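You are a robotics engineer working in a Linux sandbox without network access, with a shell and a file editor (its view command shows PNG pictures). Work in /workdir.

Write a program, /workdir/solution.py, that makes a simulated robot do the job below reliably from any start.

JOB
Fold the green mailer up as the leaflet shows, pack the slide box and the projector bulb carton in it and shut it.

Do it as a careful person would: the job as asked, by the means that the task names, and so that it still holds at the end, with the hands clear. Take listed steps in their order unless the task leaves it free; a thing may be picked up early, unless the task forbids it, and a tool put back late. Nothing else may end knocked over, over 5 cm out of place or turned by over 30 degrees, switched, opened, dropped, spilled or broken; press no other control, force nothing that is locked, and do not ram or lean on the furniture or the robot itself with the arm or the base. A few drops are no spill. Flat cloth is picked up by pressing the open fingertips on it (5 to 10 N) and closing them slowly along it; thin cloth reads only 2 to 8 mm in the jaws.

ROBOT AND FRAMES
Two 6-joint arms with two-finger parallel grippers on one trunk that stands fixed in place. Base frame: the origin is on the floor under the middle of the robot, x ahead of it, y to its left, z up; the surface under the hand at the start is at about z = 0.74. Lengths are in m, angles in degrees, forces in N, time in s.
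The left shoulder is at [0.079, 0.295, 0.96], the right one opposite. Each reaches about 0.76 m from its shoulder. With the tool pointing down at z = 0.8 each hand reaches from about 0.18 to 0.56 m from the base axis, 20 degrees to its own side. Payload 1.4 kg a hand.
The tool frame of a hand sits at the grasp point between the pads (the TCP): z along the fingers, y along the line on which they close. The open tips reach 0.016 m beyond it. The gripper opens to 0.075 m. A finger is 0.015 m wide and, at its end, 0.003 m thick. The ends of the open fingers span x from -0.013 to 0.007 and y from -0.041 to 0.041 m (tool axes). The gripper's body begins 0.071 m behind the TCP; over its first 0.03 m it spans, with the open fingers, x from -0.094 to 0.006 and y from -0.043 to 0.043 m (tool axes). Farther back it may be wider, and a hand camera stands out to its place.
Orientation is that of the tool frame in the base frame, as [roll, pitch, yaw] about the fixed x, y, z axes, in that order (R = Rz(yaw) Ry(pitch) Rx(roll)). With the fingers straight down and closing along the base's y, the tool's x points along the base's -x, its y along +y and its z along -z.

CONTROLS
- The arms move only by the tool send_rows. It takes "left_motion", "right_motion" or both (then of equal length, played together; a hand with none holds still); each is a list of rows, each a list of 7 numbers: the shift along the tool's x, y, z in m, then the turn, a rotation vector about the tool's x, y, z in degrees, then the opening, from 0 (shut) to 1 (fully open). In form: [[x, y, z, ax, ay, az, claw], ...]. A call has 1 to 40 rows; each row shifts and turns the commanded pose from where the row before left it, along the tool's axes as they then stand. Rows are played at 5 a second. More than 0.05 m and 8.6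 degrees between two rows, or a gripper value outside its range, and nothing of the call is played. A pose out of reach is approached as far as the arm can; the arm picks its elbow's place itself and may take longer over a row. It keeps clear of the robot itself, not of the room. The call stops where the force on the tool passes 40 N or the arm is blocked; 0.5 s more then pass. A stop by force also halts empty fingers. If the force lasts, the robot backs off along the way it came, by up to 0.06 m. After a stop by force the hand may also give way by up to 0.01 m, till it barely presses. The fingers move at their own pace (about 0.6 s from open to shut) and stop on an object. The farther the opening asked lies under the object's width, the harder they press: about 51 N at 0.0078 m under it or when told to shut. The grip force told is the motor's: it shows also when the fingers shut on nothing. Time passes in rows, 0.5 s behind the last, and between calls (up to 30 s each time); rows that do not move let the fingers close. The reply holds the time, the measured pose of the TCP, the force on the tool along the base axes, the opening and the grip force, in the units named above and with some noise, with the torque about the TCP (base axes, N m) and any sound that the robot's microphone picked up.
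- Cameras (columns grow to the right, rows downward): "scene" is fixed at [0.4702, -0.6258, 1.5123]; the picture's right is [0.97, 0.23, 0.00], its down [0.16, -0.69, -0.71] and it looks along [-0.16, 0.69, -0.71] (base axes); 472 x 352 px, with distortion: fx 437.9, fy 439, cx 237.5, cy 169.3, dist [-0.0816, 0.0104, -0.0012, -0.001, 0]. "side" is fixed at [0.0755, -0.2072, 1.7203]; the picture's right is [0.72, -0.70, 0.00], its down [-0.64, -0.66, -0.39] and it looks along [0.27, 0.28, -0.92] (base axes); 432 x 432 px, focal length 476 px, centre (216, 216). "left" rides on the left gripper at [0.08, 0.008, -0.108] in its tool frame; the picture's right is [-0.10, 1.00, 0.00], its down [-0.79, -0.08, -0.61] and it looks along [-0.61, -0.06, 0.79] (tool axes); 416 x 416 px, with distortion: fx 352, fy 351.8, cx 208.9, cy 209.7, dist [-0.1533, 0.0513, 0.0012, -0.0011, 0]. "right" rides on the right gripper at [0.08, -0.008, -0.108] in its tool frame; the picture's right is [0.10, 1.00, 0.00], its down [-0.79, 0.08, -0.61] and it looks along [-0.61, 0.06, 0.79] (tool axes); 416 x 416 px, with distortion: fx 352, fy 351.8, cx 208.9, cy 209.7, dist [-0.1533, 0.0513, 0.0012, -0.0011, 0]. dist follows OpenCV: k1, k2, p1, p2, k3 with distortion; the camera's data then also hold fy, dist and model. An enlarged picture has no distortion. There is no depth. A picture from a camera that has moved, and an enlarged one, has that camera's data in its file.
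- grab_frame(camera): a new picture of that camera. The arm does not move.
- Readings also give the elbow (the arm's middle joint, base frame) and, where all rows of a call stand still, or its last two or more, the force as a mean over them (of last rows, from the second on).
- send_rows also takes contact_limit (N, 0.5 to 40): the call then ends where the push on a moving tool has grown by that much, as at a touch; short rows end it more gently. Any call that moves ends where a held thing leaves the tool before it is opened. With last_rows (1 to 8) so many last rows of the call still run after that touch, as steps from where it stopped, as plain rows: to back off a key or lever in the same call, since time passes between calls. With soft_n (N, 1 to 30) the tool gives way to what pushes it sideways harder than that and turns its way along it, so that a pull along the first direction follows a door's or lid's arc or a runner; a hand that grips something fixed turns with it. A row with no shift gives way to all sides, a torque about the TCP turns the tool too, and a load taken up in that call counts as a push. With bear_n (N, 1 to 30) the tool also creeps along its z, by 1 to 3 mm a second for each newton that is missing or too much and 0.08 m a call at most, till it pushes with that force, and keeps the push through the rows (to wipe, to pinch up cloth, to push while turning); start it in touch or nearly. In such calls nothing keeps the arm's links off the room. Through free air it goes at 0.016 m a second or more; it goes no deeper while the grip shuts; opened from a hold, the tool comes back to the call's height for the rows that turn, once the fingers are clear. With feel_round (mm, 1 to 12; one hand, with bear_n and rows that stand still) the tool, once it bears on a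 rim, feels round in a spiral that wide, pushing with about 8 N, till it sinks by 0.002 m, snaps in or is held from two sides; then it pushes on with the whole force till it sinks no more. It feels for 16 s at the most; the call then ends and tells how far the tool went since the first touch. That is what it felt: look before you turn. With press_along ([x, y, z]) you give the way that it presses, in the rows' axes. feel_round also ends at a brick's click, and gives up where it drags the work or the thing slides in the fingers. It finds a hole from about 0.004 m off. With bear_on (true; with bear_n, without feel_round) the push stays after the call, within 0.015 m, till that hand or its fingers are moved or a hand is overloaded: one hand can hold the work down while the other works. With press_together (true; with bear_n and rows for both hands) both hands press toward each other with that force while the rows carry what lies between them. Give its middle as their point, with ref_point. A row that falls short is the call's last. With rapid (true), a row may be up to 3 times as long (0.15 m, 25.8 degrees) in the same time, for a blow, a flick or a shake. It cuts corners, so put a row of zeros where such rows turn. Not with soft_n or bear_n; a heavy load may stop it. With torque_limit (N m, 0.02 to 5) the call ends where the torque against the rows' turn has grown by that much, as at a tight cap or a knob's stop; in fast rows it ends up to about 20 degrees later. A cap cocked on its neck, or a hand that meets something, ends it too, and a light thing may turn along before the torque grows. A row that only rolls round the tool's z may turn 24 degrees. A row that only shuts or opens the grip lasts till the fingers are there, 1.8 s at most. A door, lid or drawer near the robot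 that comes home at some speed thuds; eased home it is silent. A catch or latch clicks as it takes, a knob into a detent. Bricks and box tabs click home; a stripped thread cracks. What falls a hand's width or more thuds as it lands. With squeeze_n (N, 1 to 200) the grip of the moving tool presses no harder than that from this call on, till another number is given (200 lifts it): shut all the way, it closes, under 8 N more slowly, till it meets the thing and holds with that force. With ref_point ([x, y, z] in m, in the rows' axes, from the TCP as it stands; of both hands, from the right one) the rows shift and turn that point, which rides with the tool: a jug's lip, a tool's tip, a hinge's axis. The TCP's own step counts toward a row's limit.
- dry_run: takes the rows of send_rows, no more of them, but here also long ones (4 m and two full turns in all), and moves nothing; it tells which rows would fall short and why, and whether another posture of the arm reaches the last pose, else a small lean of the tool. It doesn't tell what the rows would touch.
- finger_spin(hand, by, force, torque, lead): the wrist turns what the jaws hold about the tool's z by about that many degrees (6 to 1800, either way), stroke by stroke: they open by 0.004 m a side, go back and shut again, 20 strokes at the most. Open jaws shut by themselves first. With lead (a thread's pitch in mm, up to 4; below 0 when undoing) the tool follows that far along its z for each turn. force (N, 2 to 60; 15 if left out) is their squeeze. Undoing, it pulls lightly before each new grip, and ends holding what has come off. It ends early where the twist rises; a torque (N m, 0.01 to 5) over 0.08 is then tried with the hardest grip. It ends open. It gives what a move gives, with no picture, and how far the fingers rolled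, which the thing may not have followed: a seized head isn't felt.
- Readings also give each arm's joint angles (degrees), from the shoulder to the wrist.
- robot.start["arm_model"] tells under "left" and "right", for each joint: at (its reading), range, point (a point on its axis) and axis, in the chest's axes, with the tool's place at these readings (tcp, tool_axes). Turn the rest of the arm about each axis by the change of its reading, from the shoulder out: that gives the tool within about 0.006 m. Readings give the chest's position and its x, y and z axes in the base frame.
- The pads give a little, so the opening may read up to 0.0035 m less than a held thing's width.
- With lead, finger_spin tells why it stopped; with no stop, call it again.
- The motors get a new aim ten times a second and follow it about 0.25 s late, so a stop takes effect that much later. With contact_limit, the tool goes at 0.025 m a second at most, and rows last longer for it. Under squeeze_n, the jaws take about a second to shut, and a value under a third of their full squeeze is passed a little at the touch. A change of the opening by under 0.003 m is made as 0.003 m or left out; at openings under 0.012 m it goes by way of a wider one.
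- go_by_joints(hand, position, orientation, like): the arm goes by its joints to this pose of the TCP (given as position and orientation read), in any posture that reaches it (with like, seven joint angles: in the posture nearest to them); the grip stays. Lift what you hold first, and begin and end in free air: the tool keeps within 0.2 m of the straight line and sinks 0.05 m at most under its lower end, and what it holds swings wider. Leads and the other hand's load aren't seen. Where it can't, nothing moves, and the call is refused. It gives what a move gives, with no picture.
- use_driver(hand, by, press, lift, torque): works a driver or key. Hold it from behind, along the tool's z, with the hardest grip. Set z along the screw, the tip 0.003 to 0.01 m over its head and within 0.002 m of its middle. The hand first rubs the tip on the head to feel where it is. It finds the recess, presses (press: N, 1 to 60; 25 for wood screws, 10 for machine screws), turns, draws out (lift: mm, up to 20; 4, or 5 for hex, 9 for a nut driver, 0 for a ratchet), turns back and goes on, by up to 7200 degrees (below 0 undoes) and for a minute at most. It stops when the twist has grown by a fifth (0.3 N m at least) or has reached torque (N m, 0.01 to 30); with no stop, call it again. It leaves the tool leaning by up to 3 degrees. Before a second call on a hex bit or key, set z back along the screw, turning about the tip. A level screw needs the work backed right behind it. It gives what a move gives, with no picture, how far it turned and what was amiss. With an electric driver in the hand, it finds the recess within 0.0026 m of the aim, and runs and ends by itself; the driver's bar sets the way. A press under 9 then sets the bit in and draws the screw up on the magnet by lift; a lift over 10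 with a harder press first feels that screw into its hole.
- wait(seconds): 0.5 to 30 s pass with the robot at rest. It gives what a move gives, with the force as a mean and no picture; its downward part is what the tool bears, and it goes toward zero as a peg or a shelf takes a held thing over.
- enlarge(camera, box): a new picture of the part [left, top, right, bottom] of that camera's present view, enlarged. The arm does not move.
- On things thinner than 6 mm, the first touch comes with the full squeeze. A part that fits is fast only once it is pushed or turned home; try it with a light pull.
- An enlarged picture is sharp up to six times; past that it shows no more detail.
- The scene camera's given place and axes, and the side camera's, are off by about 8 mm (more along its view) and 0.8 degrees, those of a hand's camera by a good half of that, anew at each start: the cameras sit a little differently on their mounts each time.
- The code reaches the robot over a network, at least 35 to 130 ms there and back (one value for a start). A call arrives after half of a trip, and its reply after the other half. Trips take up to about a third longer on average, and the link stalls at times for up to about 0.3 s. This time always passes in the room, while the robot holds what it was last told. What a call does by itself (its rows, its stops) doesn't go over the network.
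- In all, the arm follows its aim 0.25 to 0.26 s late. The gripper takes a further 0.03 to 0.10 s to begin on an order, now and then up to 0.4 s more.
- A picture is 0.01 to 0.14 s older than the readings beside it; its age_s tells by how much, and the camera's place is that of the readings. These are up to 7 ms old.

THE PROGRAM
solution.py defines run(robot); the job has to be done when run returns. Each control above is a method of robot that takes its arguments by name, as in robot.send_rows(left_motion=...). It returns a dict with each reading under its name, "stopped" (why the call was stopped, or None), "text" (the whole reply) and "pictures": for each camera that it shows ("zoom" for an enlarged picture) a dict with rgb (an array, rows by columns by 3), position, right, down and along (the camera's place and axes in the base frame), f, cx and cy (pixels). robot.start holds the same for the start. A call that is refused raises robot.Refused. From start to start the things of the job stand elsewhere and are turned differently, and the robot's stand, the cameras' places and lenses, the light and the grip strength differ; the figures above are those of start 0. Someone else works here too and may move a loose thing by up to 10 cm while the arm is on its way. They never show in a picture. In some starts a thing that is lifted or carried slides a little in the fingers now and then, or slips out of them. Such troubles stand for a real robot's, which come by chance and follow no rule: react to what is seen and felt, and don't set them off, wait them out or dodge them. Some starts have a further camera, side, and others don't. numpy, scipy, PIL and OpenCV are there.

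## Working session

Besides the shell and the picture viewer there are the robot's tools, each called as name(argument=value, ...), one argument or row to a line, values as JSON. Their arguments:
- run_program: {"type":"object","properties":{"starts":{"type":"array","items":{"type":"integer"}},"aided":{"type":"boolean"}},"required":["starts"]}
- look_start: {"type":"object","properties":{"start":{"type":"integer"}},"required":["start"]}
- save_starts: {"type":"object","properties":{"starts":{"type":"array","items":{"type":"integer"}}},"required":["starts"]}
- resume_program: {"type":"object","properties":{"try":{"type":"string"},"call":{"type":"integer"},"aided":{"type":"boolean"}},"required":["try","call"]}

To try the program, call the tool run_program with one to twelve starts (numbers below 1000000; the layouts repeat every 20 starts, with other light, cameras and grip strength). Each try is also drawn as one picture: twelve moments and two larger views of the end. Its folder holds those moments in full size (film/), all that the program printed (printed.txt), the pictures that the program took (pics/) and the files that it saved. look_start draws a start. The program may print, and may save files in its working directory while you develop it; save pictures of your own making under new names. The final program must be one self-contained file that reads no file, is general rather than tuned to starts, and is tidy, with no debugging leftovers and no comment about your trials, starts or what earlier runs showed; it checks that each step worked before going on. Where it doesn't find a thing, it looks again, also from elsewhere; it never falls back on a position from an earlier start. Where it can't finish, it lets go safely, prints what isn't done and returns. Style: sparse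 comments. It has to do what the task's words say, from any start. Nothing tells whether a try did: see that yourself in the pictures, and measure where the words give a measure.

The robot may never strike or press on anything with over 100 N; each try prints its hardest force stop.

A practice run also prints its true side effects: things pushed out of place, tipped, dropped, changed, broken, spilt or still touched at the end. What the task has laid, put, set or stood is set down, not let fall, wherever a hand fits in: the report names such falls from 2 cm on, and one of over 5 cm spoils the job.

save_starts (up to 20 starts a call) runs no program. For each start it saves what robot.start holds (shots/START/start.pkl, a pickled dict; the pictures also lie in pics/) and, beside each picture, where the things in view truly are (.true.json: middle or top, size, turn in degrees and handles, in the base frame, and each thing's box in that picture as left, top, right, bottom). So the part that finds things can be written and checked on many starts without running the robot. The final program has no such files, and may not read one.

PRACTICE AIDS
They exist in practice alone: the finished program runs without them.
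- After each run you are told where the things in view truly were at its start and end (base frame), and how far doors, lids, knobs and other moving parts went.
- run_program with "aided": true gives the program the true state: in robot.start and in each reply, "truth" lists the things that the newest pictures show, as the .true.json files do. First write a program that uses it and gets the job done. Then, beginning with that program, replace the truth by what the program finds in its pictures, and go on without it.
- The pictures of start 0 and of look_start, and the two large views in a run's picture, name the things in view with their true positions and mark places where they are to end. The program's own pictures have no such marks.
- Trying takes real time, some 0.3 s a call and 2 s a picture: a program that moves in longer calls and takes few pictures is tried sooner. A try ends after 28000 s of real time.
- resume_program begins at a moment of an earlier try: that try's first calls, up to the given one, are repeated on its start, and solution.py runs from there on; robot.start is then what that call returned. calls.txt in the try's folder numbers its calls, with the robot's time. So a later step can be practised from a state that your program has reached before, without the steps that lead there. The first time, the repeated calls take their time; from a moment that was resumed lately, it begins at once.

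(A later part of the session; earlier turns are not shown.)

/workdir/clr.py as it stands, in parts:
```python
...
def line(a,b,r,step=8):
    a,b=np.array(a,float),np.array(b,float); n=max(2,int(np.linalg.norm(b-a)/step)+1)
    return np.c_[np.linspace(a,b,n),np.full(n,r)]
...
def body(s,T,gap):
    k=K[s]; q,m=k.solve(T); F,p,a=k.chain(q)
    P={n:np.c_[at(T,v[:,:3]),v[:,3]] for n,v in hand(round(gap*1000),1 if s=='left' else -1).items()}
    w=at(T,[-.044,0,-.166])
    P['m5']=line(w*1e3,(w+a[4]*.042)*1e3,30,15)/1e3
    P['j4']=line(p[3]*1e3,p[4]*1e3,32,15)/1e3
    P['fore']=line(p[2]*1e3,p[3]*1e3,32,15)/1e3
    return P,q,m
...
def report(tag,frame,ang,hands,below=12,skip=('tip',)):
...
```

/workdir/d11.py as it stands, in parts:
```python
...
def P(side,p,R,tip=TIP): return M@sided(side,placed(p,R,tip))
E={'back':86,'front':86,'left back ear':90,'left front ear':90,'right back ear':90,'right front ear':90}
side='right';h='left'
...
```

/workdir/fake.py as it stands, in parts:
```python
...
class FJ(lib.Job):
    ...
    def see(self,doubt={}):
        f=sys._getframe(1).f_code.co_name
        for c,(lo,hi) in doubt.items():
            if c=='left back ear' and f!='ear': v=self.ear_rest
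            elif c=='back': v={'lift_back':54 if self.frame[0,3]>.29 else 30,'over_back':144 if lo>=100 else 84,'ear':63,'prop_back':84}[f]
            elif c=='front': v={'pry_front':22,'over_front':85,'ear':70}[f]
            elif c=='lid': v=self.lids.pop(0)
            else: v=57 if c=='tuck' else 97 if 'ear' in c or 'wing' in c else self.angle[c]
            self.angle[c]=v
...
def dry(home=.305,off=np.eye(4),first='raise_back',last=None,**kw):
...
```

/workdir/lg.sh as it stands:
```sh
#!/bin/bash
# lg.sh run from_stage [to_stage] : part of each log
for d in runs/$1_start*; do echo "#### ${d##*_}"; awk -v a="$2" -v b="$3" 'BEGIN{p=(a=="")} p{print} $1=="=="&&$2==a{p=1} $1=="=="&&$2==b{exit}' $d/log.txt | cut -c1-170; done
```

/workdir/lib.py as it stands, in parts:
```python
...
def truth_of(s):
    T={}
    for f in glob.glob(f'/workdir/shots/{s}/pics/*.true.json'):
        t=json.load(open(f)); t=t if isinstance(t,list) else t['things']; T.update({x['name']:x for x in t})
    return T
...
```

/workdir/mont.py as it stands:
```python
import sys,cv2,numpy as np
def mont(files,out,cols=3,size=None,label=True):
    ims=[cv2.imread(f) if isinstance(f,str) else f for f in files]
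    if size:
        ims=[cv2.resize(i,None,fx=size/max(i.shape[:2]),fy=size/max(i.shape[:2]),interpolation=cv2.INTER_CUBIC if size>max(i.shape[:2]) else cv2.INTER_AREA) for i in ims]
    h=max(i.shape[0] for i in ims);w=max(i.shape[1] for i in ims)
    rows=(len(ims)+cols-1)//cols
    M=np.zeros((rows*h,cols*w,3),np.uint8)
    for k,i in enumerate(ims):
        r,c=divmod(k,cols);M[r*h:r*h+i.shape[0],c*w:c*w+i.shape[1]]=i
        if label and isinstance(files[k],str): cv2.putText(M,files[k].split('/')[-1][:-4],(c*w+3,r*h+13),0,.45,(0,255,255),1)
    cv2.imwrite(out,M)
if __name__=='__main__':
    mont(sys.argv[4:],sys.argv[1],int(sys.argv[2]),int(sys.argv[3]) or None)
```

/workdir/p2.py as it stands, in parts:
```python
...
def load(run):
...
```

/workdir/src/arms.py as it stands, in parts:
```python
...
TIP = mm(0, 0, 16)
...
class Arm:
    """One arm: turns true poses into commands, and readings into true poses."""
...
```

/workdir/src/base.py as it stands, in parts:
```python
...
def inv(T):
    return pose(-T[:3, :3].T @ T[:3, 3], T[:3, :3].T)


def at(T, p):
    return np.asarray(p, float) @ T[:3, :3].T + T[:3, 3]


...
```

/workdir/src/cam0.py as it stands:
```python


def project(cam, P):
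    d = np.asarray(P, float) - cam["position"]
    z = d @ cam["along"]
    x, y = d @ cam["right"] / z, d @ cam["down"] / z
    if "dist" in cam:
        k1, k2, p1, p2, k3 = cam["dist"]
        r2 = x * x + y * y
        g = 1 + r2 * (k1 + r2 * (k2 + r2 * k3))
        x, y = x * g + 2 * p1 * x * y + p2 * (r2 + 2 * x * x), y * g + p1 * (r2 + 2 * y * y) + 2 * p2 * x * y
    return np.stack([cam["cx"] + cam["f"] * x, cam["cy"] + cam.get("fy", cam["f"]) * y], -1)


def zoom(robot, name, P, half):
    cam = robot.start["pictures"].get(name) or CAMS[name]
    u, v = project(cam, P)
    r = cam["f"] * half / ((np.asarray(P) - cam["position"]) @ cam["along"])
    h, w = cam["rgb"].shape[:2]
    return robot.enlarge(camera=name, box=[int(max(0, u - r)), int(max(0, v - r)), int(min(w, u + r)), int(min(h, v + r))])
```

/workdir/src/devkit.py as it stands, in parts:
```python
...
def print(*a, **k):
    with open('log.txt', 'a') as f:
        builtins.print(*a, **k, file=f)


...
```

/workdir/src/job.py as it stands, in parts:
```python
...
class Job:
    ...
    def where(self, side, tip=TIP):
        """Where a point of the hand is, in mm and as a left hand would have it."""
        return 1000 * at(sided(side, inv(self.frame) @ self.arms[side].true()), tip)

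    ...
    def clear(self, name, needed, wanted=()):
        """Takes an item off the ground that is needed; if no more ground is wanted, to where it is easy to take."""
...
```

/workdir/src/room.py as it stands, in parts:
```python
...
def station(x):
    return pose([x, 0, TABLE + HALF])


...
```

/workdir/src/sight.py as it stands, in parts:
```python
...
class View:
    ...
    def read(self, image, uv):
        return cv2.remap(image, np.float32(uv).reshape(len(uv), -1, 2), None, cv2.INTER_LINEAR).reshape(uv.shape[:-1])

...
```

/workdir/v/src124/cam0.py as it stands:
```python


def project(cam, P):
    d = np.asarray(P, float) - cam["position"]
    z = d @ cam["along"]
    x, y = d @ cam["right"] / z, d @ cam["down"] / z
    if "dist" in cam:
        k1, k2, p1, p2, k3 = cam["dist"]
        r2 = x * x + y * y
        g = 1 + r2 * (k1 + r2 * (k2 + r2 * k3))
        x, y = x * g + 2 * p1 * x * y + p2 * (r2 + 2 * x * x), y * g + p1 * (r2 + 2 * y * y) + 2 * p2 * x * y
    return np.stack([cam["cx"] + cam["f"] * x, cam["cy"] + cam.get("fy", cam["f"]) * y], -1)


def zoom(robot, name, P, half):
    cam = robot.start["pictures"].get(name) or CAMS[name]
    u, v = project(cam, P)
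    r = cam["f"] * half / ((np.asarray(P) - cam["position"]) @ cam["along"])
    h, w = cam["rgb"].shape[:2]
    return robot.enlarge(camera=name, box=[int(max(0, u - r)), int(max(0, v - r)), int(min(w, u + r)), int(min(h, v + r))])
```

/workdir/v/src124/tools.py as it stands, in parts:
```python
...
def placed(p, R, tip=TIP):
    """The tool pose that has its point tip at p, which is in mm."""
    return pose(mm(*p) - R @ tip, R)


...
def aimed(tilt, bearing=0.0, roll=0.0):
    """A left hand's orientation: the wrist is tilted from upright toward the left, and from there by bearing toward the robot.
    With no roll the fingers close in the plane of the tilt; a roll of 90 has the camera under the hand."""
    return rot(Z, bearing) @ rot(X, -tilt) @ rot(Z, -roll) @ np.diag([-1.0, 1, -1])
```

```bash
cd /workdir && python3 - <<'E'
import sys; sys.path.insert(0,'/workdir')
from lib import *
for k in range(20):
    T=truth_of(k)
    print(k,[(n[:14],(np.array(t['centre'])*1000).round().astype(int).tolist(),(np.array(t['size'])*1000).round().astype(int).tolist(),round(t.get('yaw',0))) for n,t in T.items() if 'size' in t and 'centre' in t and 'leaflet' in n])
T=truth_of(6)
for n,t in T.items():
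    if 'centre' in t and not n.startswith('green'): print(n,t['centre'],t.get('size'),t.get('yaw'))
E
ls runs/127_start6/film
```

```text
0 []
1 []
2 []
3 []
4 []
5 []
6 []
7 []
8 []
9 [('fuse panel lea', [689, -630, 873], [420, 193, 265], -90)]
10 []
11 []
12 []
13 []
14 []
15 []
16 []
17 []
18 []
19 []
slide box [0.484, 0.311, 0.749] [0.1, 0.054, 0.019] 95.0
projector bulb carton [0.302, -0.078, 0.749] [0.085, 0.04, 0.019] -52.0
00_0s.png
01_21s.png
02_54s.png
03_78s.png
04_105s.png
05_132s.png
06_196s.png
07_253s.png
08_315s.png
09_402s.png
10_561s.png
11_655s.png
```

View /workdir/runs/127_start6/film.png

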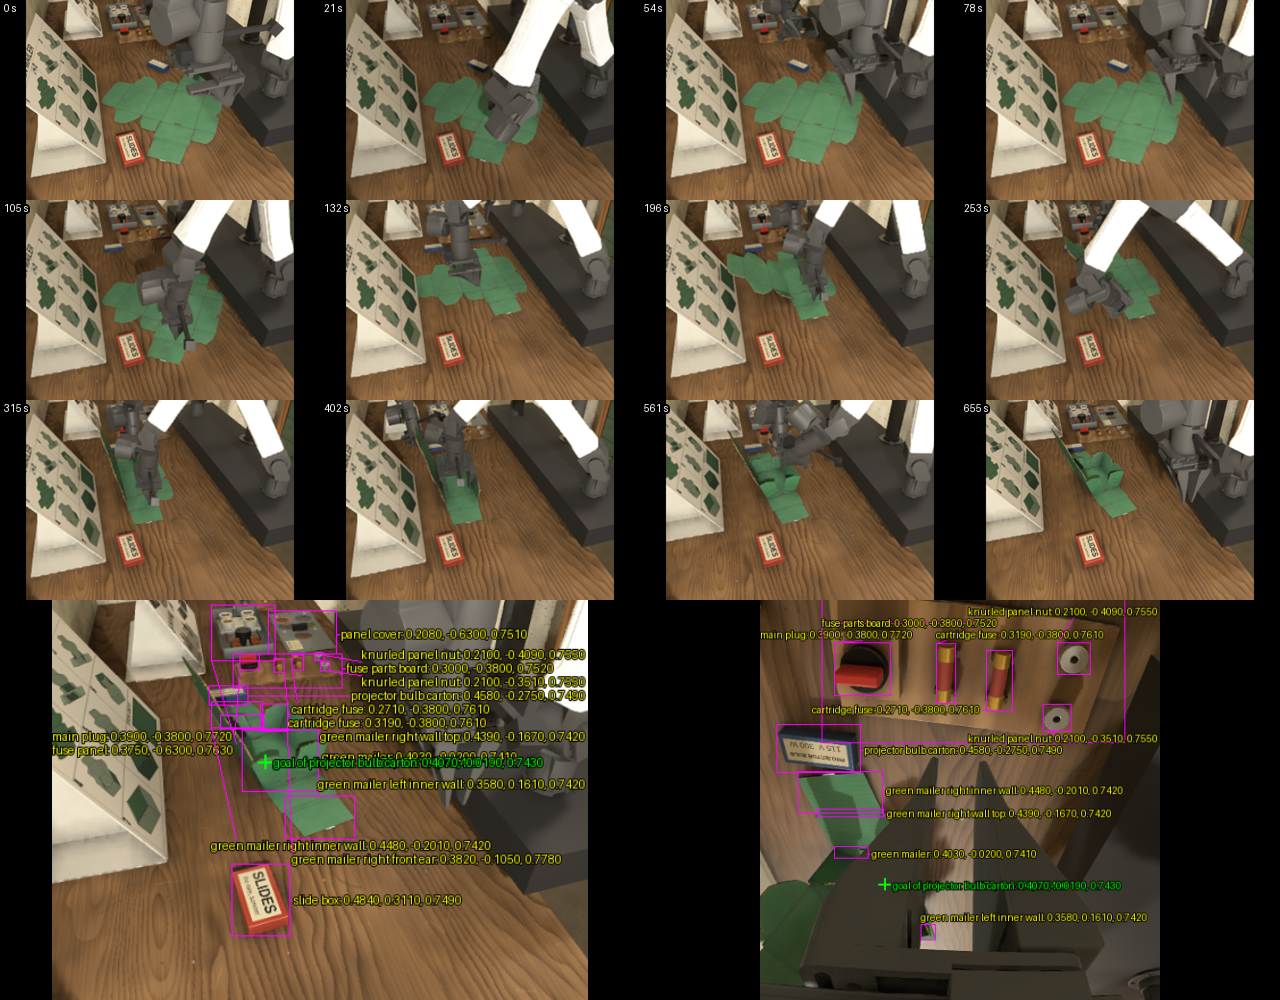

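```bash
cd /workdir && cat lay.py | head -40; cat mont.py; ls shots/6/pics; cat src/eyes.py; sed -n 1,60p src/sight.py
```

```text
import json,glob,pickle
exec(open('src/base.py').read()); exec(open('src/model.py').read()); exec(open('src/cam0.py').read())
from mont import mont
def things(s):
    T={}
    for f in glob.glob(f'shots/{s}/pics/*.true.json'):
        for t in [t for t in json.load(open(f))['things'] if 'centre' in t]: T[t['name']+str(t['centre'])]=t
    return list(T.values())
if __name__=='__main__':
  ims=[]
  for s in range(20):
    st=pickle.load(open(f'shots/{s}/start.pkl','rb')); k=260
    xs=np.arange(.85,0,-1/k); ys=np.arange(.6,-.6,-1/k); yy,xx=np.meshgrid(ys,xs)
    c=st['pictures']['side']; uv=project(c,np.stack([xx,yy,0*xx+.74],-1)).astype(np.float32)
    im=cv2.remap(c['rgb'][...,::-1].copy(),uv[...,0],uv[...,1],cv2.INTER_LINEAR)
    px=lambda P:np.c_[(.6-P[:,1])*k,(.85-P[:,0])*k].round().astype(np.int32)
    for t in things(s):
        if t['name'].startswith('green mailer '): continue
        if t['name']=='green mailer':
            M=pose(t['centre'],rot(Z,t['yaw']+90))
            for n,p in PANELS.items(): cv2.polylines(im,[px(at(M,np.c_[p[3],0*p[3][:,0]]))],True,(0,255,0))
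            cv2.putText(im,f"{s}: {t['centre'][0]} {t['centre'][1]} {t['yaw']+90:.0f}",(2,12),0,.4,(0,255,255))
        elif 'size' in t:
            a,b=t['size'][:2]; P=at(pose(t['centre'],rot(Z,t['yaw'])),[[a/2,b/2,0],[-a/2,b/2,0],[-a/2,-b/2,0],[a/2,-b/2,0]])
            cv2.polylines(im,[px(P)],True,(0,0,255) if 'slide' in t['name'] else (255,100,0) if 'carton' in t['name'] else (255,255,255))
            if 'leaflet' in t['name']: print(s,t['centre'],t['size'],t['yaw'])
    cv2.line(im,*map(tuple,px(np.array([[.16,.4],[.16,-.4]])).tolist()),(255,0,255))
    ims.append(im)
  mont(ims,'v/a.png',5)
import sys,cv2,numpy as np
def mont(files,out,cols=3,size=None,label=True):
    ims=[cv2.imread(f) if isinstance(f,str) else f for f in files]
    if size:
        ims=[cv2.resize(i,None,fx=size/max(i.shape[:2]),fy=size/max(i.shape[:2]),interpolation=cv2.INTER_CUBIC if size>max(i.shape[:2]) else cv2.INTER_AREA) for i in ims]
    h=max(i.shape[0] for i in ims);w=max(i.shape[1] for i in ims)
    rows=(len(ims)+cols-1)//cols
    M=np.zeros((rows*h,cols*w,3),np.uint8)
    for k,i in enumerate(ims):
        r,c=divmod(k,cols);M[r*h:r*h+i.shape[0],c*w:c*w+i.shape[1]]=i
        if label and isinstance(files[k],str): cv2.putText(M,files[k].split('/')[-1][:-4],(c*w+3,r*h+13),0,.45,(0,255,255),1)
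    cv2.imwrite(out,M)
if __name__=='__main__':
    mont(sys.argv[4:],sys.argv[1],int(sys.argv[2]),int(sys.argv[3]) or None)
000_left.json
000_left.png
000_left.true.json
000_right.json
000_right.png
000_right.true.json
000_scene.json
000_scene.png
000_scene.true.json
000_side.json
000_side.png
000_side.true.json


RIGID = np.full(6 + len(CREASES), 1e-6)


class Eyes:
    """The cameras, and where they truly are."""

    def __init__(self, robot, arms):
        self.robot, self.arms, self.lens = robot, arms, robot.start["pictures"]
        self.fixed = [name for name in self.lens if name not in SIDES]
        self.slip = {name: np.eye(4) for name in self.lens}
        self.mount = {s: inv(arms[s].read) @ camera_pose(self.lens[s]) for s in SIDES}

    def place(self, name, told, q):
        if name in SIDES:
            a = self.arms[name]
            told = a.stand @ a.kin.chain(q + a.offset)[0] @ self.mount[name]
        return told @ self.slip[name]

    def view(self, name, cam):
        told = camera_pose(cam)
        q = self.arms[name].bent(self.arms[name].kin.solve(told @ inv(self.mount[name]))[0]) if name in SIDES else None
        view = View(name, cam, self.place(name, told, q), [part for s in SIDES for part in arm_parts(self.arms[s])])
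        view.q = q
        return view

    def grab(self, name):
        return self.view(name, self.robot.grab_frame(camera=name)["pictures"][name])

    def sees(self, name, points):
        """The share of these points that a picture would show."""
        T = self.arms[name].read @ self.mount[name] if name in SIDES else camera_pose(self.lens[name])
        view = self.view(name, dict(self.lens[name], position=T[:3, 3], right=T[:3, 0], down=T[:3, 1], along=T[:3, 2]))
        return view.read(view.free, view.project(points[None])).mean()

    def look(self, points, least=0.2, margin=12):
        """Pictures of these points from all cameras that show enough of them."""
        return [self.grab(name) if name in SIDES else self.zoom(name, points, margin) for name in self.lens if self.sees(name, points) > least]

    def zoom(self, name, points, margin=12):
        """A picture from a fixed camera, enlarged round these points."""
        whole = self.view(name, self.lens[name])
        uv, size = whole.project(points), whole.free.shape[::-1]
        low, high = np.clip(uv.min(0) - margin, 0, size), np.clip(uv.max(0) + margin, 0, size)
        if (high - low).min() < 24:
            return self.grab(name)
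        return self.view(name, self.robot.enlarge(camera=name, box=[int(x) for x in (*low, *high)])["pictures"]["zoom"])

    def align(self, view, frame, reach):
        """Moves a view till it shows the flat blank at that frame. Tells whether it is found."""
        flat = dict.fromkeys(CREASES, 0.0)
        view.T = frame @ inv(scan([(view, view.green, faces(flat, 0.016))], frame, reach, 200 * reach, 8)[0]) @ view.T
        fit([view], frame, flat, RIGID, (0.02, 3), (0.03, 0.02, 0.012))
        *_, information, share = fit([view], frame, flat, RIGID, (0.02, 3))
        view.blur, view.frame = np.linalg.inv(information[-6:, -6:]), frame
        return share > 0.55

    def calibrate(self, views, frame):
        """Finds the joints' offsets, the cameras' slips and the blank's frame that agree best with these aligned views.
        Returns the frame and each view's misfit, in standard deviations."""
        camera = np.array([0.006, 0.006, 0.012, 0.6, 0.6, 0.6])
        sigma = np.r_[0.1, 0.1, 20, np.tile([2.5] * 6 + [0.003, 0.003, 0.003, 0.5, 1, 0.1], 2), np.ravel([camera * (0.6 if n in SIDES else 1) for n in self.lens])]

        def adopt(x):
            for a, (offset, stand) in zip(map(self.arms.__getitem__, SIDES), x[3:27].reshape(2, 2, 6)):
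                a.offset, a.stand = offset, pose(a.kin.point[0]) @ nudge(stand) @ pose(-a.kin.point[0])
            self.slip = dict(zip(self.lens, map(nudge, x[27:].reshape(-1, 6))))
            return level(frame, [x[0], x[1], 0], x[2])

        def weight(v):
            blur = v.blur + np.diag(np.repeat((2e-4, 0.03), 3) ** 2)
            if v.name in SIDES:
                J = np.array([misfit(*(self.place(v.name, None, v.q + d) for d in (0, step))) for step in np.diag(np.repeat((0.08, 0.12), 3))])
                blur += J.T @ J
            return np.linalg.inv(np.linalg.cholesky(blur))

        def residuals(x):
            F = adopt(x * sigma)
            return np.r_[np.ravel([w @ misfit(F @ inv(v.frame) @ v.T, self.place(v.name, v.told, v.q)) for v, w in zip(views, weights)]), x]

        weights = [weight(v) for v in views]
        x = least_squares(residuals, np.zeros(len(sigma)), method="lm", ftol=1e-3).x
        best = least_squares(residuals, x, loss="soft_l1", f_scale=2, ftol=1e-3)
        return adopt(best.x * sigma), np.sqrt((best.fun[:6 * len(views)].reshape(-1, 6) ** 2).mean(1))


def chart():
    """A map of the flat blank that numbers its panels, and points along their edges: panel, place, outward normal, cut or creased."""
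    cells, rim = np.full((1000, 1200), 255, np.uint8), []
    for k, (*_, outline) in enumerate(PANELS.values()):
        cv2.fillPoly(cells, [np.round(16 * (2000 * outline + (300, 500))).astype(np.int32)], k, shift=4)
        outward = np.sign(cv2.contourArea(outline.astype(np.float32), True))
        for a, b in zip(outline, np.roll(outline, -1, 0)):
            n = int(np.linalg.norm(b - a) / 0.005)
            rim += [(k, *(a + (i + 0.5) / n * (b - a)), 0, *np.cross([*unit(b - a), 0], outward * Z)) for i in range(n)]
    rim = np.array(rim)
    return cells, rim[:, 0].astype(int), rim[:, 1:4], rim[:, 4:]


def panel_at(p):
    cell = np.clip(2000 * p[..., :2] + (300.5, 500.5), 0, (1199, 999)).astype(int)
    return CHART[cell[..., 1], cell[..., 0]]


def lineage(name):
    return [name] + lineage(PANELS[name][0]) if name else []


CHART, RIM_PANEL, RIM, RIM_OUT = chart()
CUT = panel_at(RIM + 0.001 * RIM_OUT) == 255
MOVES = np.array([[name in lineage(panel) for name in ["base"] * 6 + CREASES] for panel in PANELS])


def stacked(frame, angle):
    return np.array(list(panel_poses(frame, angle).values()))


def faces(angle, step):
    """Points all over the mailer, in its own frame."""
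    p = np.mgrid[-0.12:0.28:step, -0.22:0.22:step, :1].reshape(3, -1).T
    return np.vstack([at(T, p[panel_at(p) == k]) for k, T in enumerate(stacked(np.eye(4), angle))])


def box(xs, ys, zs):
    return [(x, y, z) for x in xs for y in ys for z in zs]


def arm_parts(arm):
    """Sets of points whose hulls cover an arm."""
    g = 500 * arm.opening
    T, joints = arm.true(), at(arm.stand, arm.kin.chain(arm.true_q())[1])
    hand = [box((-6, 8), (s * g, s * (g + 3)), [16]) + box((-85, 8), (s * g, s * (g + 22)), [-55]) for s in (1, -1)]
    hand += [box((-98, 8), (-g - 45, g + 45), (-55, -90)), box((-80, -10), (-35, 35), (-90, -200))]
    hand += [box((-15, 75), (-12, 12), (-118, -130)), box((70, 106), (-26, 26), (-112, -140))]
    links = np.vstack([np.linspace(a, b, 12) for a, b in zip(joints[:4], joints[1:5])])
    return [at(T, mm(*part)) for part in hand] + [p + 0.036 * np.array(box(*[(-1, 1)] * 3)) for p in links]


def camera_pose(cam):
    return pose(cam["position"], Rot.from_matrix(np.column_stack([cam["right"], cam["down"], cam["along"]])).as_matrix())


def nudge(x):
    return pose(x[:3], Rot.from_rotvec(x[3:6], degrees=True).as_matrix())
```

```bash
cd /workdir && cat > lay2.py <<'E'
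import json,glob,pickle,sys
exec(open('src/base.py').read()); exec(open('src/model.py').read()); exec(open('src/cam0.py').read())
from mont import mont
ims=[]
for s in map(int,sys.argv[1:]):
    st=pickle.load(open(f'shots/{s}/start.pkl','rb')); k=420
    xs=np.arange(.85,.4,-1/k); ys=np.arange(.55,-.4,-1/k); yy,xx=np.meshgrid(ys,xs)
    c=st['pictures']['side']; uv=project(c,np.stack([xx,yy,0*xx+.74],-1)).astype(np.float32)
    im=cv2.remap(c['rgb'][...,::-1].copy(),uv[...,0],uv[...,1],cv2.INTER_LINEAR)
    px=lambda P:np.c_[(.55-P[:,1])*k,(.85-P[:,0])*k].round().astype(np.int32)
    for x in (.55,.6,.65): cv2.line(im,*map(tuple,px(np.array([[x,.55],[x,-.4]])).tolist()),(255,0,255) if x==.6 else (255,255,0))
    for y in (-.3,0,.3): cv2.line(im,*map(tuple,px(np.array([[.4,y],[.85,y]])).tolist()),(255,255,0))
    cv2.putText(im,str(s),(2,14),0,.5,(0,255,255)); ims.append(im)
mont(ims,'v/a.png',4)
E
python3 lay2.py $(seq 0 19)
```

```text
(no output)
```

View /workdir/v/a.png

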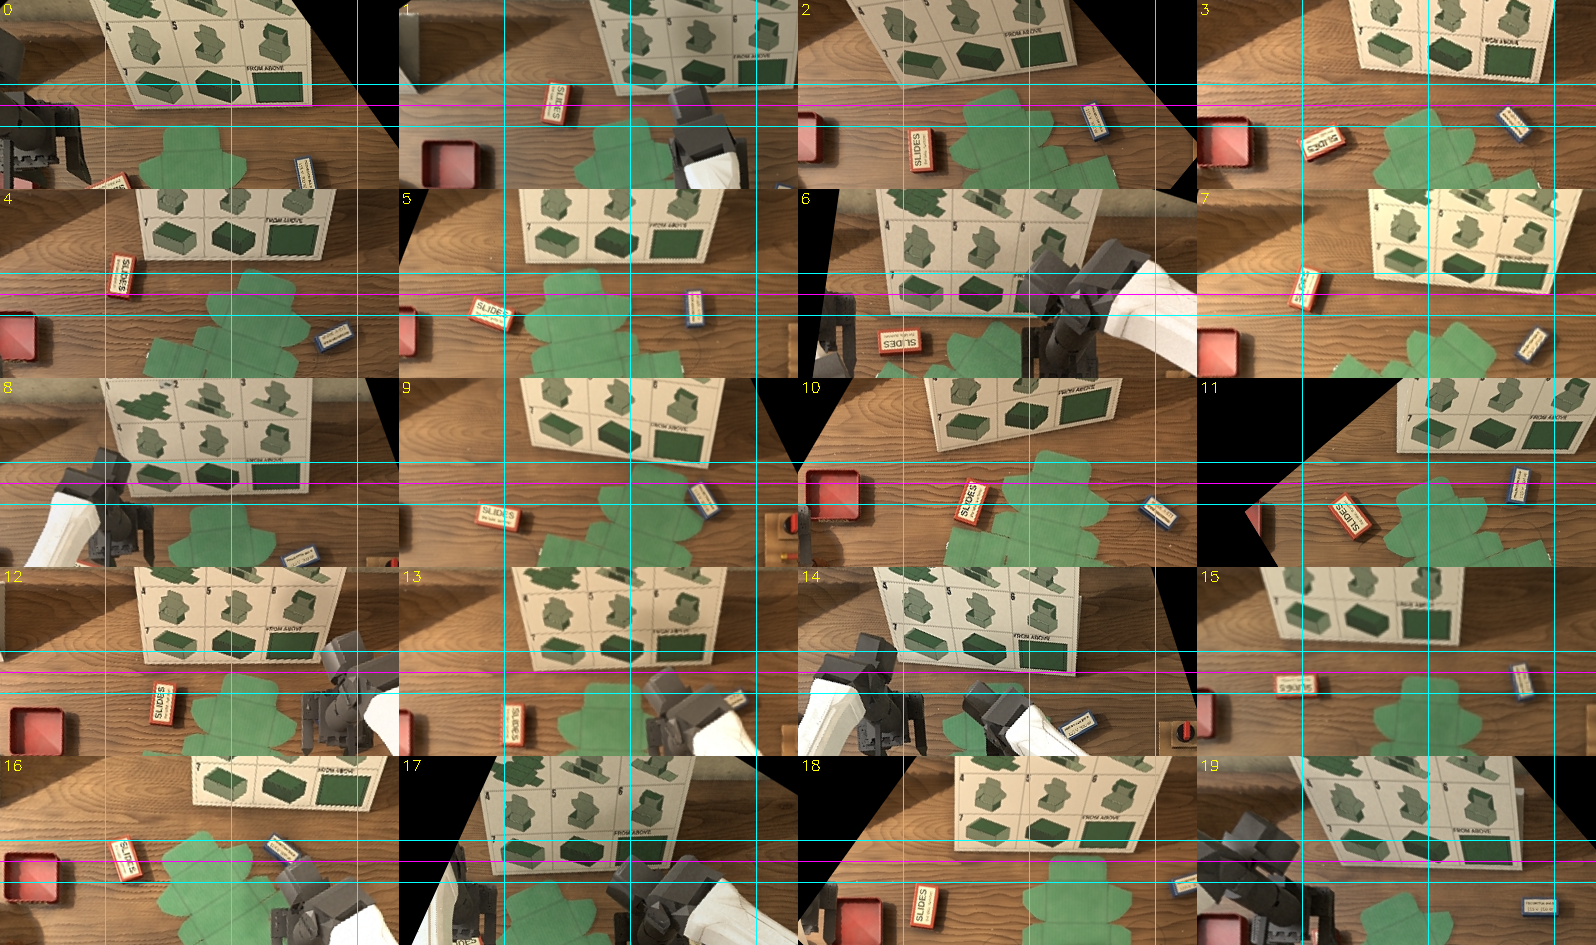

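```bash
cd /workdir && cat > g9.py <<'E'
import fake, clr, numpy as np, sys
from fake import *
_o=lib.Arm.order
FN=[]
def order2(self,T,gap,push,tip):
    f=sys._getframe(1); names=[]
    while f: names.append(f.f_code.co_name); f=f.f_back
    FN.append(next((n for n in names if n in lib.Job.__dict__ and n not in('move','against','press','hold','rise','travel','unload')),'?')); return _o(self,T,gap,push,tip)
lib.Arm.order=order2
def run(home):
    FN.clear(); R=dry(home); return list(zip(FN[-len(R):],R))
if __name__=='__main__':
  for home in (.27,):
    worst={}
    for fn,r in run(home):
        P=clr.body(r[1],r[2],r[3])[0]
        for n,p in P.items():
            v=(p[:,0]-.55-.364*(p[:,2]-.74))*.94+p[:,3]; v=np.where((p[:,1]<.36)&(p[:,1]>-.36),v,-1); i=v.argmax()
            key=(r[0],fn,r[1])
            if v[i]>worst.get(key,(-.012,))[0]: worst[key]=(v[i],n,(p[i,:3]*1000).round().astype(int).tolist(),(1000*at(inv(r[4])@r[2],TIP)).round().astype(int).tolist())
    for k,w in worst.items(): print(k,round(w[0]*1000),*w[1:])
E
python3 g9.py
```

```text
('ears', 'ear', 'right') 18 rail [581, -182, 793] [84, -106, 15]
('ears', 'ear', 'left') 19 rail [597, 209, 828] [84, 148, 43]
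('left_wall', 'prop_back', 'left') 55 m5 [604, 223, 814] [84, 66, 37]
('right_wall', 'prop_back', 'right') 34 j4 [588, -288, 838] [74, -133, 44]
('pack', 'pick', 'left') -11 finger [555, 348, 817] [70, 300, 8]
```

```bash
cd /workdir && cat > g10.py <<'E'
from g9 import *
def check(R,stages):
    worst={}
    for fn,r in R:
        if r[0] not in stages: continue
        P=clr.body(r[1],r[2],r[3])[0]; key=(r[0],fn,r[1][0]); w=worst.setdefault(key,[(-1,),(1,),99,0])
        for n,p in P.items():
            v=(p[:,0]-.55-.364*(p[:,2]-.74))*.94+p[:,3]; v=np.where(np.abs(p[:,1])<.36,v,-1)
            w[0]=max(w[0],(v.max(),n))
            d=np.maximum(np.array([-1,-1,.80])-p[:,:3],p[:,:3]-[.16,1,.89]); w[1]=min(w[1],((np.linalg.norm(np.maximum(d,0),axis=1)-p[:,3]).min(),n))
        w[2]=min(w[2],r[6]); w[3]=max(w[3],r[7])
    for k,w in worst.items():
        if w[0][0]>-.01 or w[1][0]<.025 or w[2]<8: print(' ',*k,f'leaf {w[0][0]*1000:.0f} {w[0][1]} plate {w[1][0]*1000:.0f} {w[1][1]} spare {w[2]:.0f} lean {w[3]:.0f}')
if __name__=='__main__':
  for x in map(float,sys.argv[1:]):
    lib.WORK=station(x); print(x)
    check(run(.27),('front_wall','ears','left_wall','right_wall','pack','lid_flaps','close'))
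E
python3 g10.py .40 .38 .36 .345
```

```text
0.4
  front_wall over_front l leaf -146 j4 plate 8 m5 spare 4 lean 0
  ears ear r leaf 18 rail plate 63 m5 spare 11 lean 0
  ears ear l leaf 19 rail plate 74 cam spare 11 lean 0
  left_wall prop_back l leaf 55 m5 plate 85 cam spare 2 lean 6
  right_wall prop_back r leaf 34 j4 plate 87 cam spare 2 lean 1
  lid_flaps overfold l leaf -27 m5 plate 77 cam spare 2 lean 3
  lid_flaps overfold r leaf -27 j4 plate 77 cam spare 2 lean 3
0.38
  front_wall over_front l leaf -166 j4 plate 10 m5 spare 8 lean 0
  ears ear r leaf -1 rail plate 43 m5 spare 10 lean 0
  ears ear l leaf 0 rail plate 55 cam spare 10 lean 0
  left_wall prop_back l leaf 36 m5 plate 65 cam spare 2 lean 4
  right_wall prop_back r leaf 16 j4 plate 67 cam spare 7 lean 0
  lid_flaps overfold l leaf -22 m5 plate 82 cam spare 2 lean 3
  lid_flaps overfold r leaf -23 j4 plate 82 cam spare 2 lean 3
0.36
  front_wall over_front l leaf -185 j4 plate -7 cyl spare 12 lean 0
  ears ear r leaf -19 rail plate 23 m5 spare 8 lean 0
  left_wall prop_back l leaf 17 m5 plate 45 cam spare 5 lean 3
  left_wall raise_flap l leaf -143 rail plate 23 cam spare 24 lean 0
  left_wall sweep_in l leaf -171 rail plate 23 cam spare 28 lean 0
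  right_wall raise_flap r leaf -143 rail plate 23 cam spare 24 lean 0
  right_wall sweep_in r leaf -171 rail plate 23 cam spare 28 lean 0
  right_wall prop_back r leaf -3 j4 plate 47 cam spare 13 lean 0
  lid_flaps overfold l leaf -27 m5 plate 77 cam spare 2 lean 3
  lid_flaps overfold r leaf -27 j4 plate 77 cam spare 2 lean 3
0.345
  front_wall over_front l leaf -204 j4 plate -26 cyl spare 14 lean 0
  ears ear r leaf -44 rail plate -7 m5 spare 5 lean 0
  ears ear l leaf -31 rail plate 20 cam spare 10 lean 0
  left_wall pinch_front r leaf -219 tip plate 20 rail spare 29 lean 0
  left_wall prop_back l leaf 6 m5 plate 33 cam spare 4 lean 3
  left_wall raise_flap l leaf -151 rail plate 8 cam spare 22 lean 0
  left_wall sweep_in r leaf -179 rail plate 19 cam spare 47 lean 0
  left_wall sweep_in l leaf -184 rail plate 8 cam spare 25 lean 0
  left_wall clamp r leaf -179 rail plate 22 cam spare 47 lean 0
  left_wall seat l leaf -200 rail plate 19 cam spare 31 lean 0
  left_wall seat r leaf -175 rail plate 23 cam spare 47 lean 0
  left_wall latch r leaf -179 rail plate 19 cam spare 35 lean 0
  left_wall latch l leaf -204 finger plate 18 cam spare 38 lean 0
  right_wall raise_flap r leaf -171 rail plate -4 cam spare 17 lean 0
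  right_wall sweep_in l leaf -178 rail plate 21 cam spare 47 lean 0
  right_wall sweep_in r leaf -195 rail plate -2 cam spare 21 lean 0
  right_wall clamp l leaf -178 rail plate 23 cam spare 47 lean 0
  right_wall clamp r leaf -189 rail plate 16 cam spare 21 lean 0
  right_wall prop_back r leaf -31 j4 plate 19 cam spare 20 lean 0
  right_wall seat r leaf -210 finger plate 12 cam spare 26 lean 0
  right_wall seat l leaf -174 rail plate 24 cam spare 47 lean 0
  right_wall latch l leaf -178 rail plate 24 cam spare 38 lean 0
  right_wall latch r leaf -209 finger plate 12 cam spare 35 lean 0
  lid_flaps overfold l leaf -27 m5 plate 77 cam spare 2 lean 3
  lid_flaps overfold r leaf -27 j4 plate 77 cam spare 2 lean 3
```

```bash
cd /workdir && ./lg.sh 127 back_wall front_wall | cut -c1-130 | awk '/^####/{p=($2=="start19"||$2=="start6")} p' | head -50; grep -h "pry_front\|over_front" runs/12[4-7]_start*/log.txt | cut -c1-70 | awk '{printf "%s | ", $0} NR%3==0{print ""}' | sed 's/ @[0-9]* //g; s/_front//g'
```

```text
#### start19
lag [13 -1][-4 2 9] [20 2][-5 -0 10]
lag [0 -1][-4 1 9] [6 2][-6 -1 10]
lag [-0 -0][-5 1 8] [4 2][-5 -0 10]
 @373 slide [412 -2] -0   ba=79
lag [-7 7][3 -1 7] [-6 -4][5 0 7]
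lag [-5 5][3 -3 7] [-3 -4][4 0 7]
lag [-1 3][3 -2 6] [-0 -4][3 1 7]
 @386 slide [398 1] 0   
pry1 l [-81 66 2] e [-1 -5 -1] g69.8 
pry2 l [-76 66 19] e [5 -4 -8] g45.2 
 @395 pry_front [398 0] 1   fr=10 ba=71
pry1 l [-80 66 2] e [-0 -4 -1] g71.0 
pry2 l [-75 66 19] e [-2 -1 -3] g60.1 
 @404 pry_front [399 -0] 1   fr=17
STOP stopped in row 13 (left hand): the force on the tool passed its limit at 40 N (the reading
fold l [-6 -70 26] e [-27 18 -23] g0.0 
drift
 @417 over_front [405 12] -2 E[-96 11 8] s0.1 fr=100/20 ba=73
Drawing back, as the mailer is not where it should be.
SHORT [('right', '9', '0.022', '3.0')]
 @428 locate [396 -3] -6 E[-102 -5 4] s0.0 fr=92?
 @434 locate [497 -15] -10   fr=18?
SHORT [('right', '1', '0.018', '7.0')]
lag [-6 1][3 -1 5] [-7 -19][4 1 -1]
lag [0 0][4 0 8] [-1 -9][1 0 -0]
lag [0 0][4 -1 6] [-1 -1][1 1 -0]
 @448 slide [413 10] 13   
lag [6 -3][-4 1 7] [-4 -12][1 0 -1]
lag [-1 -0][-3 1 8] [-0 -4][0 0 -0]
 @460 slide [431 2] 12   
lag [-3 3][2 -2 7] [-6 -15][2 -0 -0]
lag [-2 1][3 -3 6] [0 -4][0 1 -0]
 @472 slide [426 6] 12   
lag [1 -1][-5 2 8] [-5 -14][1 1 -1]
lag [1 -1][-3 1 7] [-0 -4][1 -0 -1]
 @484 slide [427 5] 12   
lag [0 -0][-4 2 7] [-7 -14][1 1 -1]
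lag [0 -0][-5 1 8] [-1 -4][2 1 -1]
 @496 slide [427 5] 12   
lag [-2 -0][-4 1 8] [-6 -14][1 -0 0]
lag [-3 1][-1 1 7] [-0 -5][1 0 -1]
 @508 slide [429 4] 11   
lag [-3 4][4 1 7] [-6 -15][1 0 -0]
lag [-1 1][3 -2 8] [-1 -5][1 1 -0]
 @520 slide [426 6] 12   
lag [-0 0][-4 2 7] [-5 -14][1 1 -0]
lag [-3 1][-2 0 6] [-1 -5][1 2 -0]
 @532 slide [429 4] 11   
Drawing back, as the mailer does not slide into place.
== pry 235 t=358 | == pry 249 t=384 | == pry 207 t=287 | 
== pry 237 t=369 | == pry 218 t=331 | == pry 243 t=379 | 
pry [397 -1] 1   fr=11 ba=70 Lwi=-0? | pry [399 -2] 0   fr=18 | over [402 -3] 0   fr=87 Lfrea=0/-8 Rfrea=-0/-8 | 
pry [402 1] 0   fr=8 ba=69 Lwi=0? | pry [402 0] 0   fr=17 | over [405 0] 0   fr=87 Lfrea=0/-9 Rfrea=-0/-9 | 
pry [399 2] 0   fr=11 ba=73 Lwi=0? | pry [398 2] 1   fr=19 | over [401 -1] 0   fr=87 Lfrea=-0/-7 Rfrea=0/-7 | 
pry [396 0] 1   fr=10 ba=71 Lwi=0? | pry [395 0] 1   fr=19 | over [405 2] -2   fr=84 | 
pry [398 1] -0   fr=11 ba=72 Lwi=0? | pry [400 4] -0   fr=18 | over [403 3] -1   fr=87 Lfrea=-0/-6 Rfrea=-0/-6 | 
pry [397 2] -0   fr=10 ba=72 Lwi=0? | pry [396 2] 0   fr=18 | over [399 0] 0   fr=84 | 
pry [398 0] 0   fr=9 ba=71 | pry [401 -1] 0   fr=18 | over [403 -2] -0   fr=86 Lfrea=-0/-6 Rfrea=-0/-6 | 
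pry [400 -0] 0   fr=10 ba=69 Rbaea=-0/-15 | pry [402 -1] 0   fr=19 Rbaea=-0/-15 | over [404 -2] 0   fr=86 Lfrea=0/-8 Rfrea=0/-8 Rbaea=-0/-15 | 
pry [399 0] 1   fr=11 ba=73 | pry [396 1] 1   fr=19 | over [400 2] 1   fr=85 | 
pry [398 0] 1   fr=10 ba=71 | pry [399 -0] 1   fr=17 | over [405 12] -2 E[-96 11 8] s0.1 fr=100/20 ba=73 | 
over [402 -2] -0   fr=91 Lfrea=-0/-20 Rfrea=0/-20 | pry [397 1] -0   fr=11 ba=73? | pry [398 0] -0   fr=20 | 
over [401 -3] -0   fr=84 | pry [400 0] 0   fr=12 ba=72 Rbaea=0/-17 | pry [400 1] 0   fr=22 Rbaea=0/-15 | 
over [405 1] -0   fr=85 Rbaea=0/-15 | 
```

```bash
cd /workdir && cat > g8.py <<'E'
import fake, clr, numpy as np
from fake import *
from lib import *
F=station(.365)
G=lib.__dict__
for b in (-12,-6,-2):
  for a,v,off in ((56,66,10),(62,150,12),(62,66,10),(70,66,6),(80,66,4),(90,66,4)):
    R=aimed(np.interp(a,(50,57,70,85),(79,78,69,66)),b)
    T=F@placed(G['behind'](1,a,48,v,off),R)
    P,q,m=clr.body('left',T,0)
    leaf=max((((p[:,0]-.55-.364*(p[:,2]-.74))*.94+p[:,3]).max(),n) for n,p in P.items())
    clr.report(f'{b} {a} {v} leaf {leaf[0]*1000:.0f} {leaf[1]}',F,{'back':a+(2 if off>8 else 0),'front':89,'left back ear':96,'left front ear':96},{'left':(T,0)},below=12,skip=())
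E
python3 g8.py
```

```text
-12 56 66 leaf 30 m5 | l q[8, 79, 54, 64, 12, -18] sp10 rail/Lwing:1 finger/back:4 tip/back:4 finger/Lback ear:4 rail/table:6 tip/Lback ear:7 finger/Lwing:8
-12 62 150 leaf 20 m5 | l q[-2, 86, 40, 95, 20, -42] sp-7 
-12 62 66 leaf 20 m5 | l q[9, 74, 62, 56, 16, -12] sp14 rail/Lwing:-2 finger/back:4 tip/back:4 finger/Lback ear:4 finger/Lwing:7 tip/Lback ear:8 finger/lid:11
-12 70 66 leaf 2 m5 | l q[10, 67, 71, 49, 21, -7] sp19 rail/Lwing:-6 finger/back:-2 tip/back:-2 finger/Lback ear:-1 finger/Lwing:0 tip/Lback ear:4 finger/lid:8 tip/lid:11
-12 80 66 leaf -11 m5 | l q[10, 63, 77, 45, 23, -5] sp21 tip/back:-3 finger/back:-3 rail/Lwing:-2 finger/Lback ear:-1 finger/Lwing:1 tip/Lback ear:4 finger/lid:7 tip/lid:10
-12 90 66 leaf -21 m5 | l q[10, 60, 81, 43, 24, -4] sp22 tip/back:-3 finger/back:-1 finger/Lback ear:-1 tip/Lback ear:4 finger/Lwing:4 finger/lid:6 tip/lid:9 rail/Lwing:9 tip/Lwing:12
-6 56 66 leaf 8 m5 | l q[8, 68, 79, 25, 12, 8] sp10 finger/back:3 finger/Lback ear:3 rail/Lwing:3 tip/back:4 rail/table:6 tip/Lback ear:7 finger/Lwing:8
-6 62 150 leaf 6 m5 | l q[-3, 75, 61, 72, 18, -29] sp16 
-6 62 66 leaf -1 m5 | l q[8, 65, 81, 26, 16, 8] sp14 rail/Lwing:-2 finger/back:3 finger/Lback ear:3 tip/back:3 finger/Lwing:6 tip/Lback ear:7 finger/lid:11
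-6 70 66 leaf -17 rail | l q[9, 60, 86, 27, 21, 8] sp19 rail/Lwing:-8 finger/back:-3 finger/Lback ear:-2 tip/back:-2 finger/Lwing:-1 tip/Lback ear:4 finger/lid:8 tip/lid:11
-6 80 66 leaf -29 rail | l q[9, 57, 90, 25, 23, 9] sp21 rail/Lwing:-8 finger/back:-4 tip/back:-4 finger/Lback ear:-3 finger/Lwing:-1 tip/Lback ear:4 finger/lid:6 tip/lid:10
-6 90 66 leaf -37 rail | l q[10, 55, 93, 24, 24, 9] sp22 tip/back:-3 finger/back:-2 finger/Lback ear:-2 finger/Lwing:2 rail/Lwing:3 tip/Lback ear:4 finger/lid:6 tip/lid:9 tip/Lwing:12
-2 56 66 leaf -3 rail | l q[7, 64, 91, 1, 13, 25] sp11 finger/Lback ear:2 finger/back:2 rail/Lwing:3 tip/back:3 rail/table:6 tip/Lback ear:7 finger/Lwing:8
-2 62 150 leaf -5 m5 | l q[-3, 69, 73, 56, 16, -19] sp14 
-2 62 66 leaf -9 rail | l q[8, 61, 92, 7, 16, 21] sp14 rail/Lwing:0 finger/Lback ear:2 finger/back:2 tip/back:3 finger/Lwing:6 tip/Lback ear:7 finger/lid:11
-2 70 66 leaf -23 rail | l q[9, 57, 94, 12, 22, 18] sp20 rail/Lwing:-5 finger/back:-3 finger/Lback ear:-3 tip/back:-3 finger/Lwing:-0 tip/Lback ear:4 finger/lid:8 tip/lid:11
-2 80 66 leaf -34 rail | l q[9, 54, 98, 12, 24, 18] sp22 finger/back:-4 rail/Lwing:-4 finger/Lback ear:-3 tip/back:-3 finger/Lwing:-2 tip/Lback ear:4 finger/lid:7 tip/lid:10
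-2 90 66 leaf -43 rail | l q[10, 52, 100, 11, 25, 18] sp23 tip/back:-3 finger/back:-3 finger/Lback ear:-2 rail/Lwing:-1 finger/Lwing:0 tip/Lback ear:4 finger/lid:6 tip/lid:9 tip/Lwing:12
```

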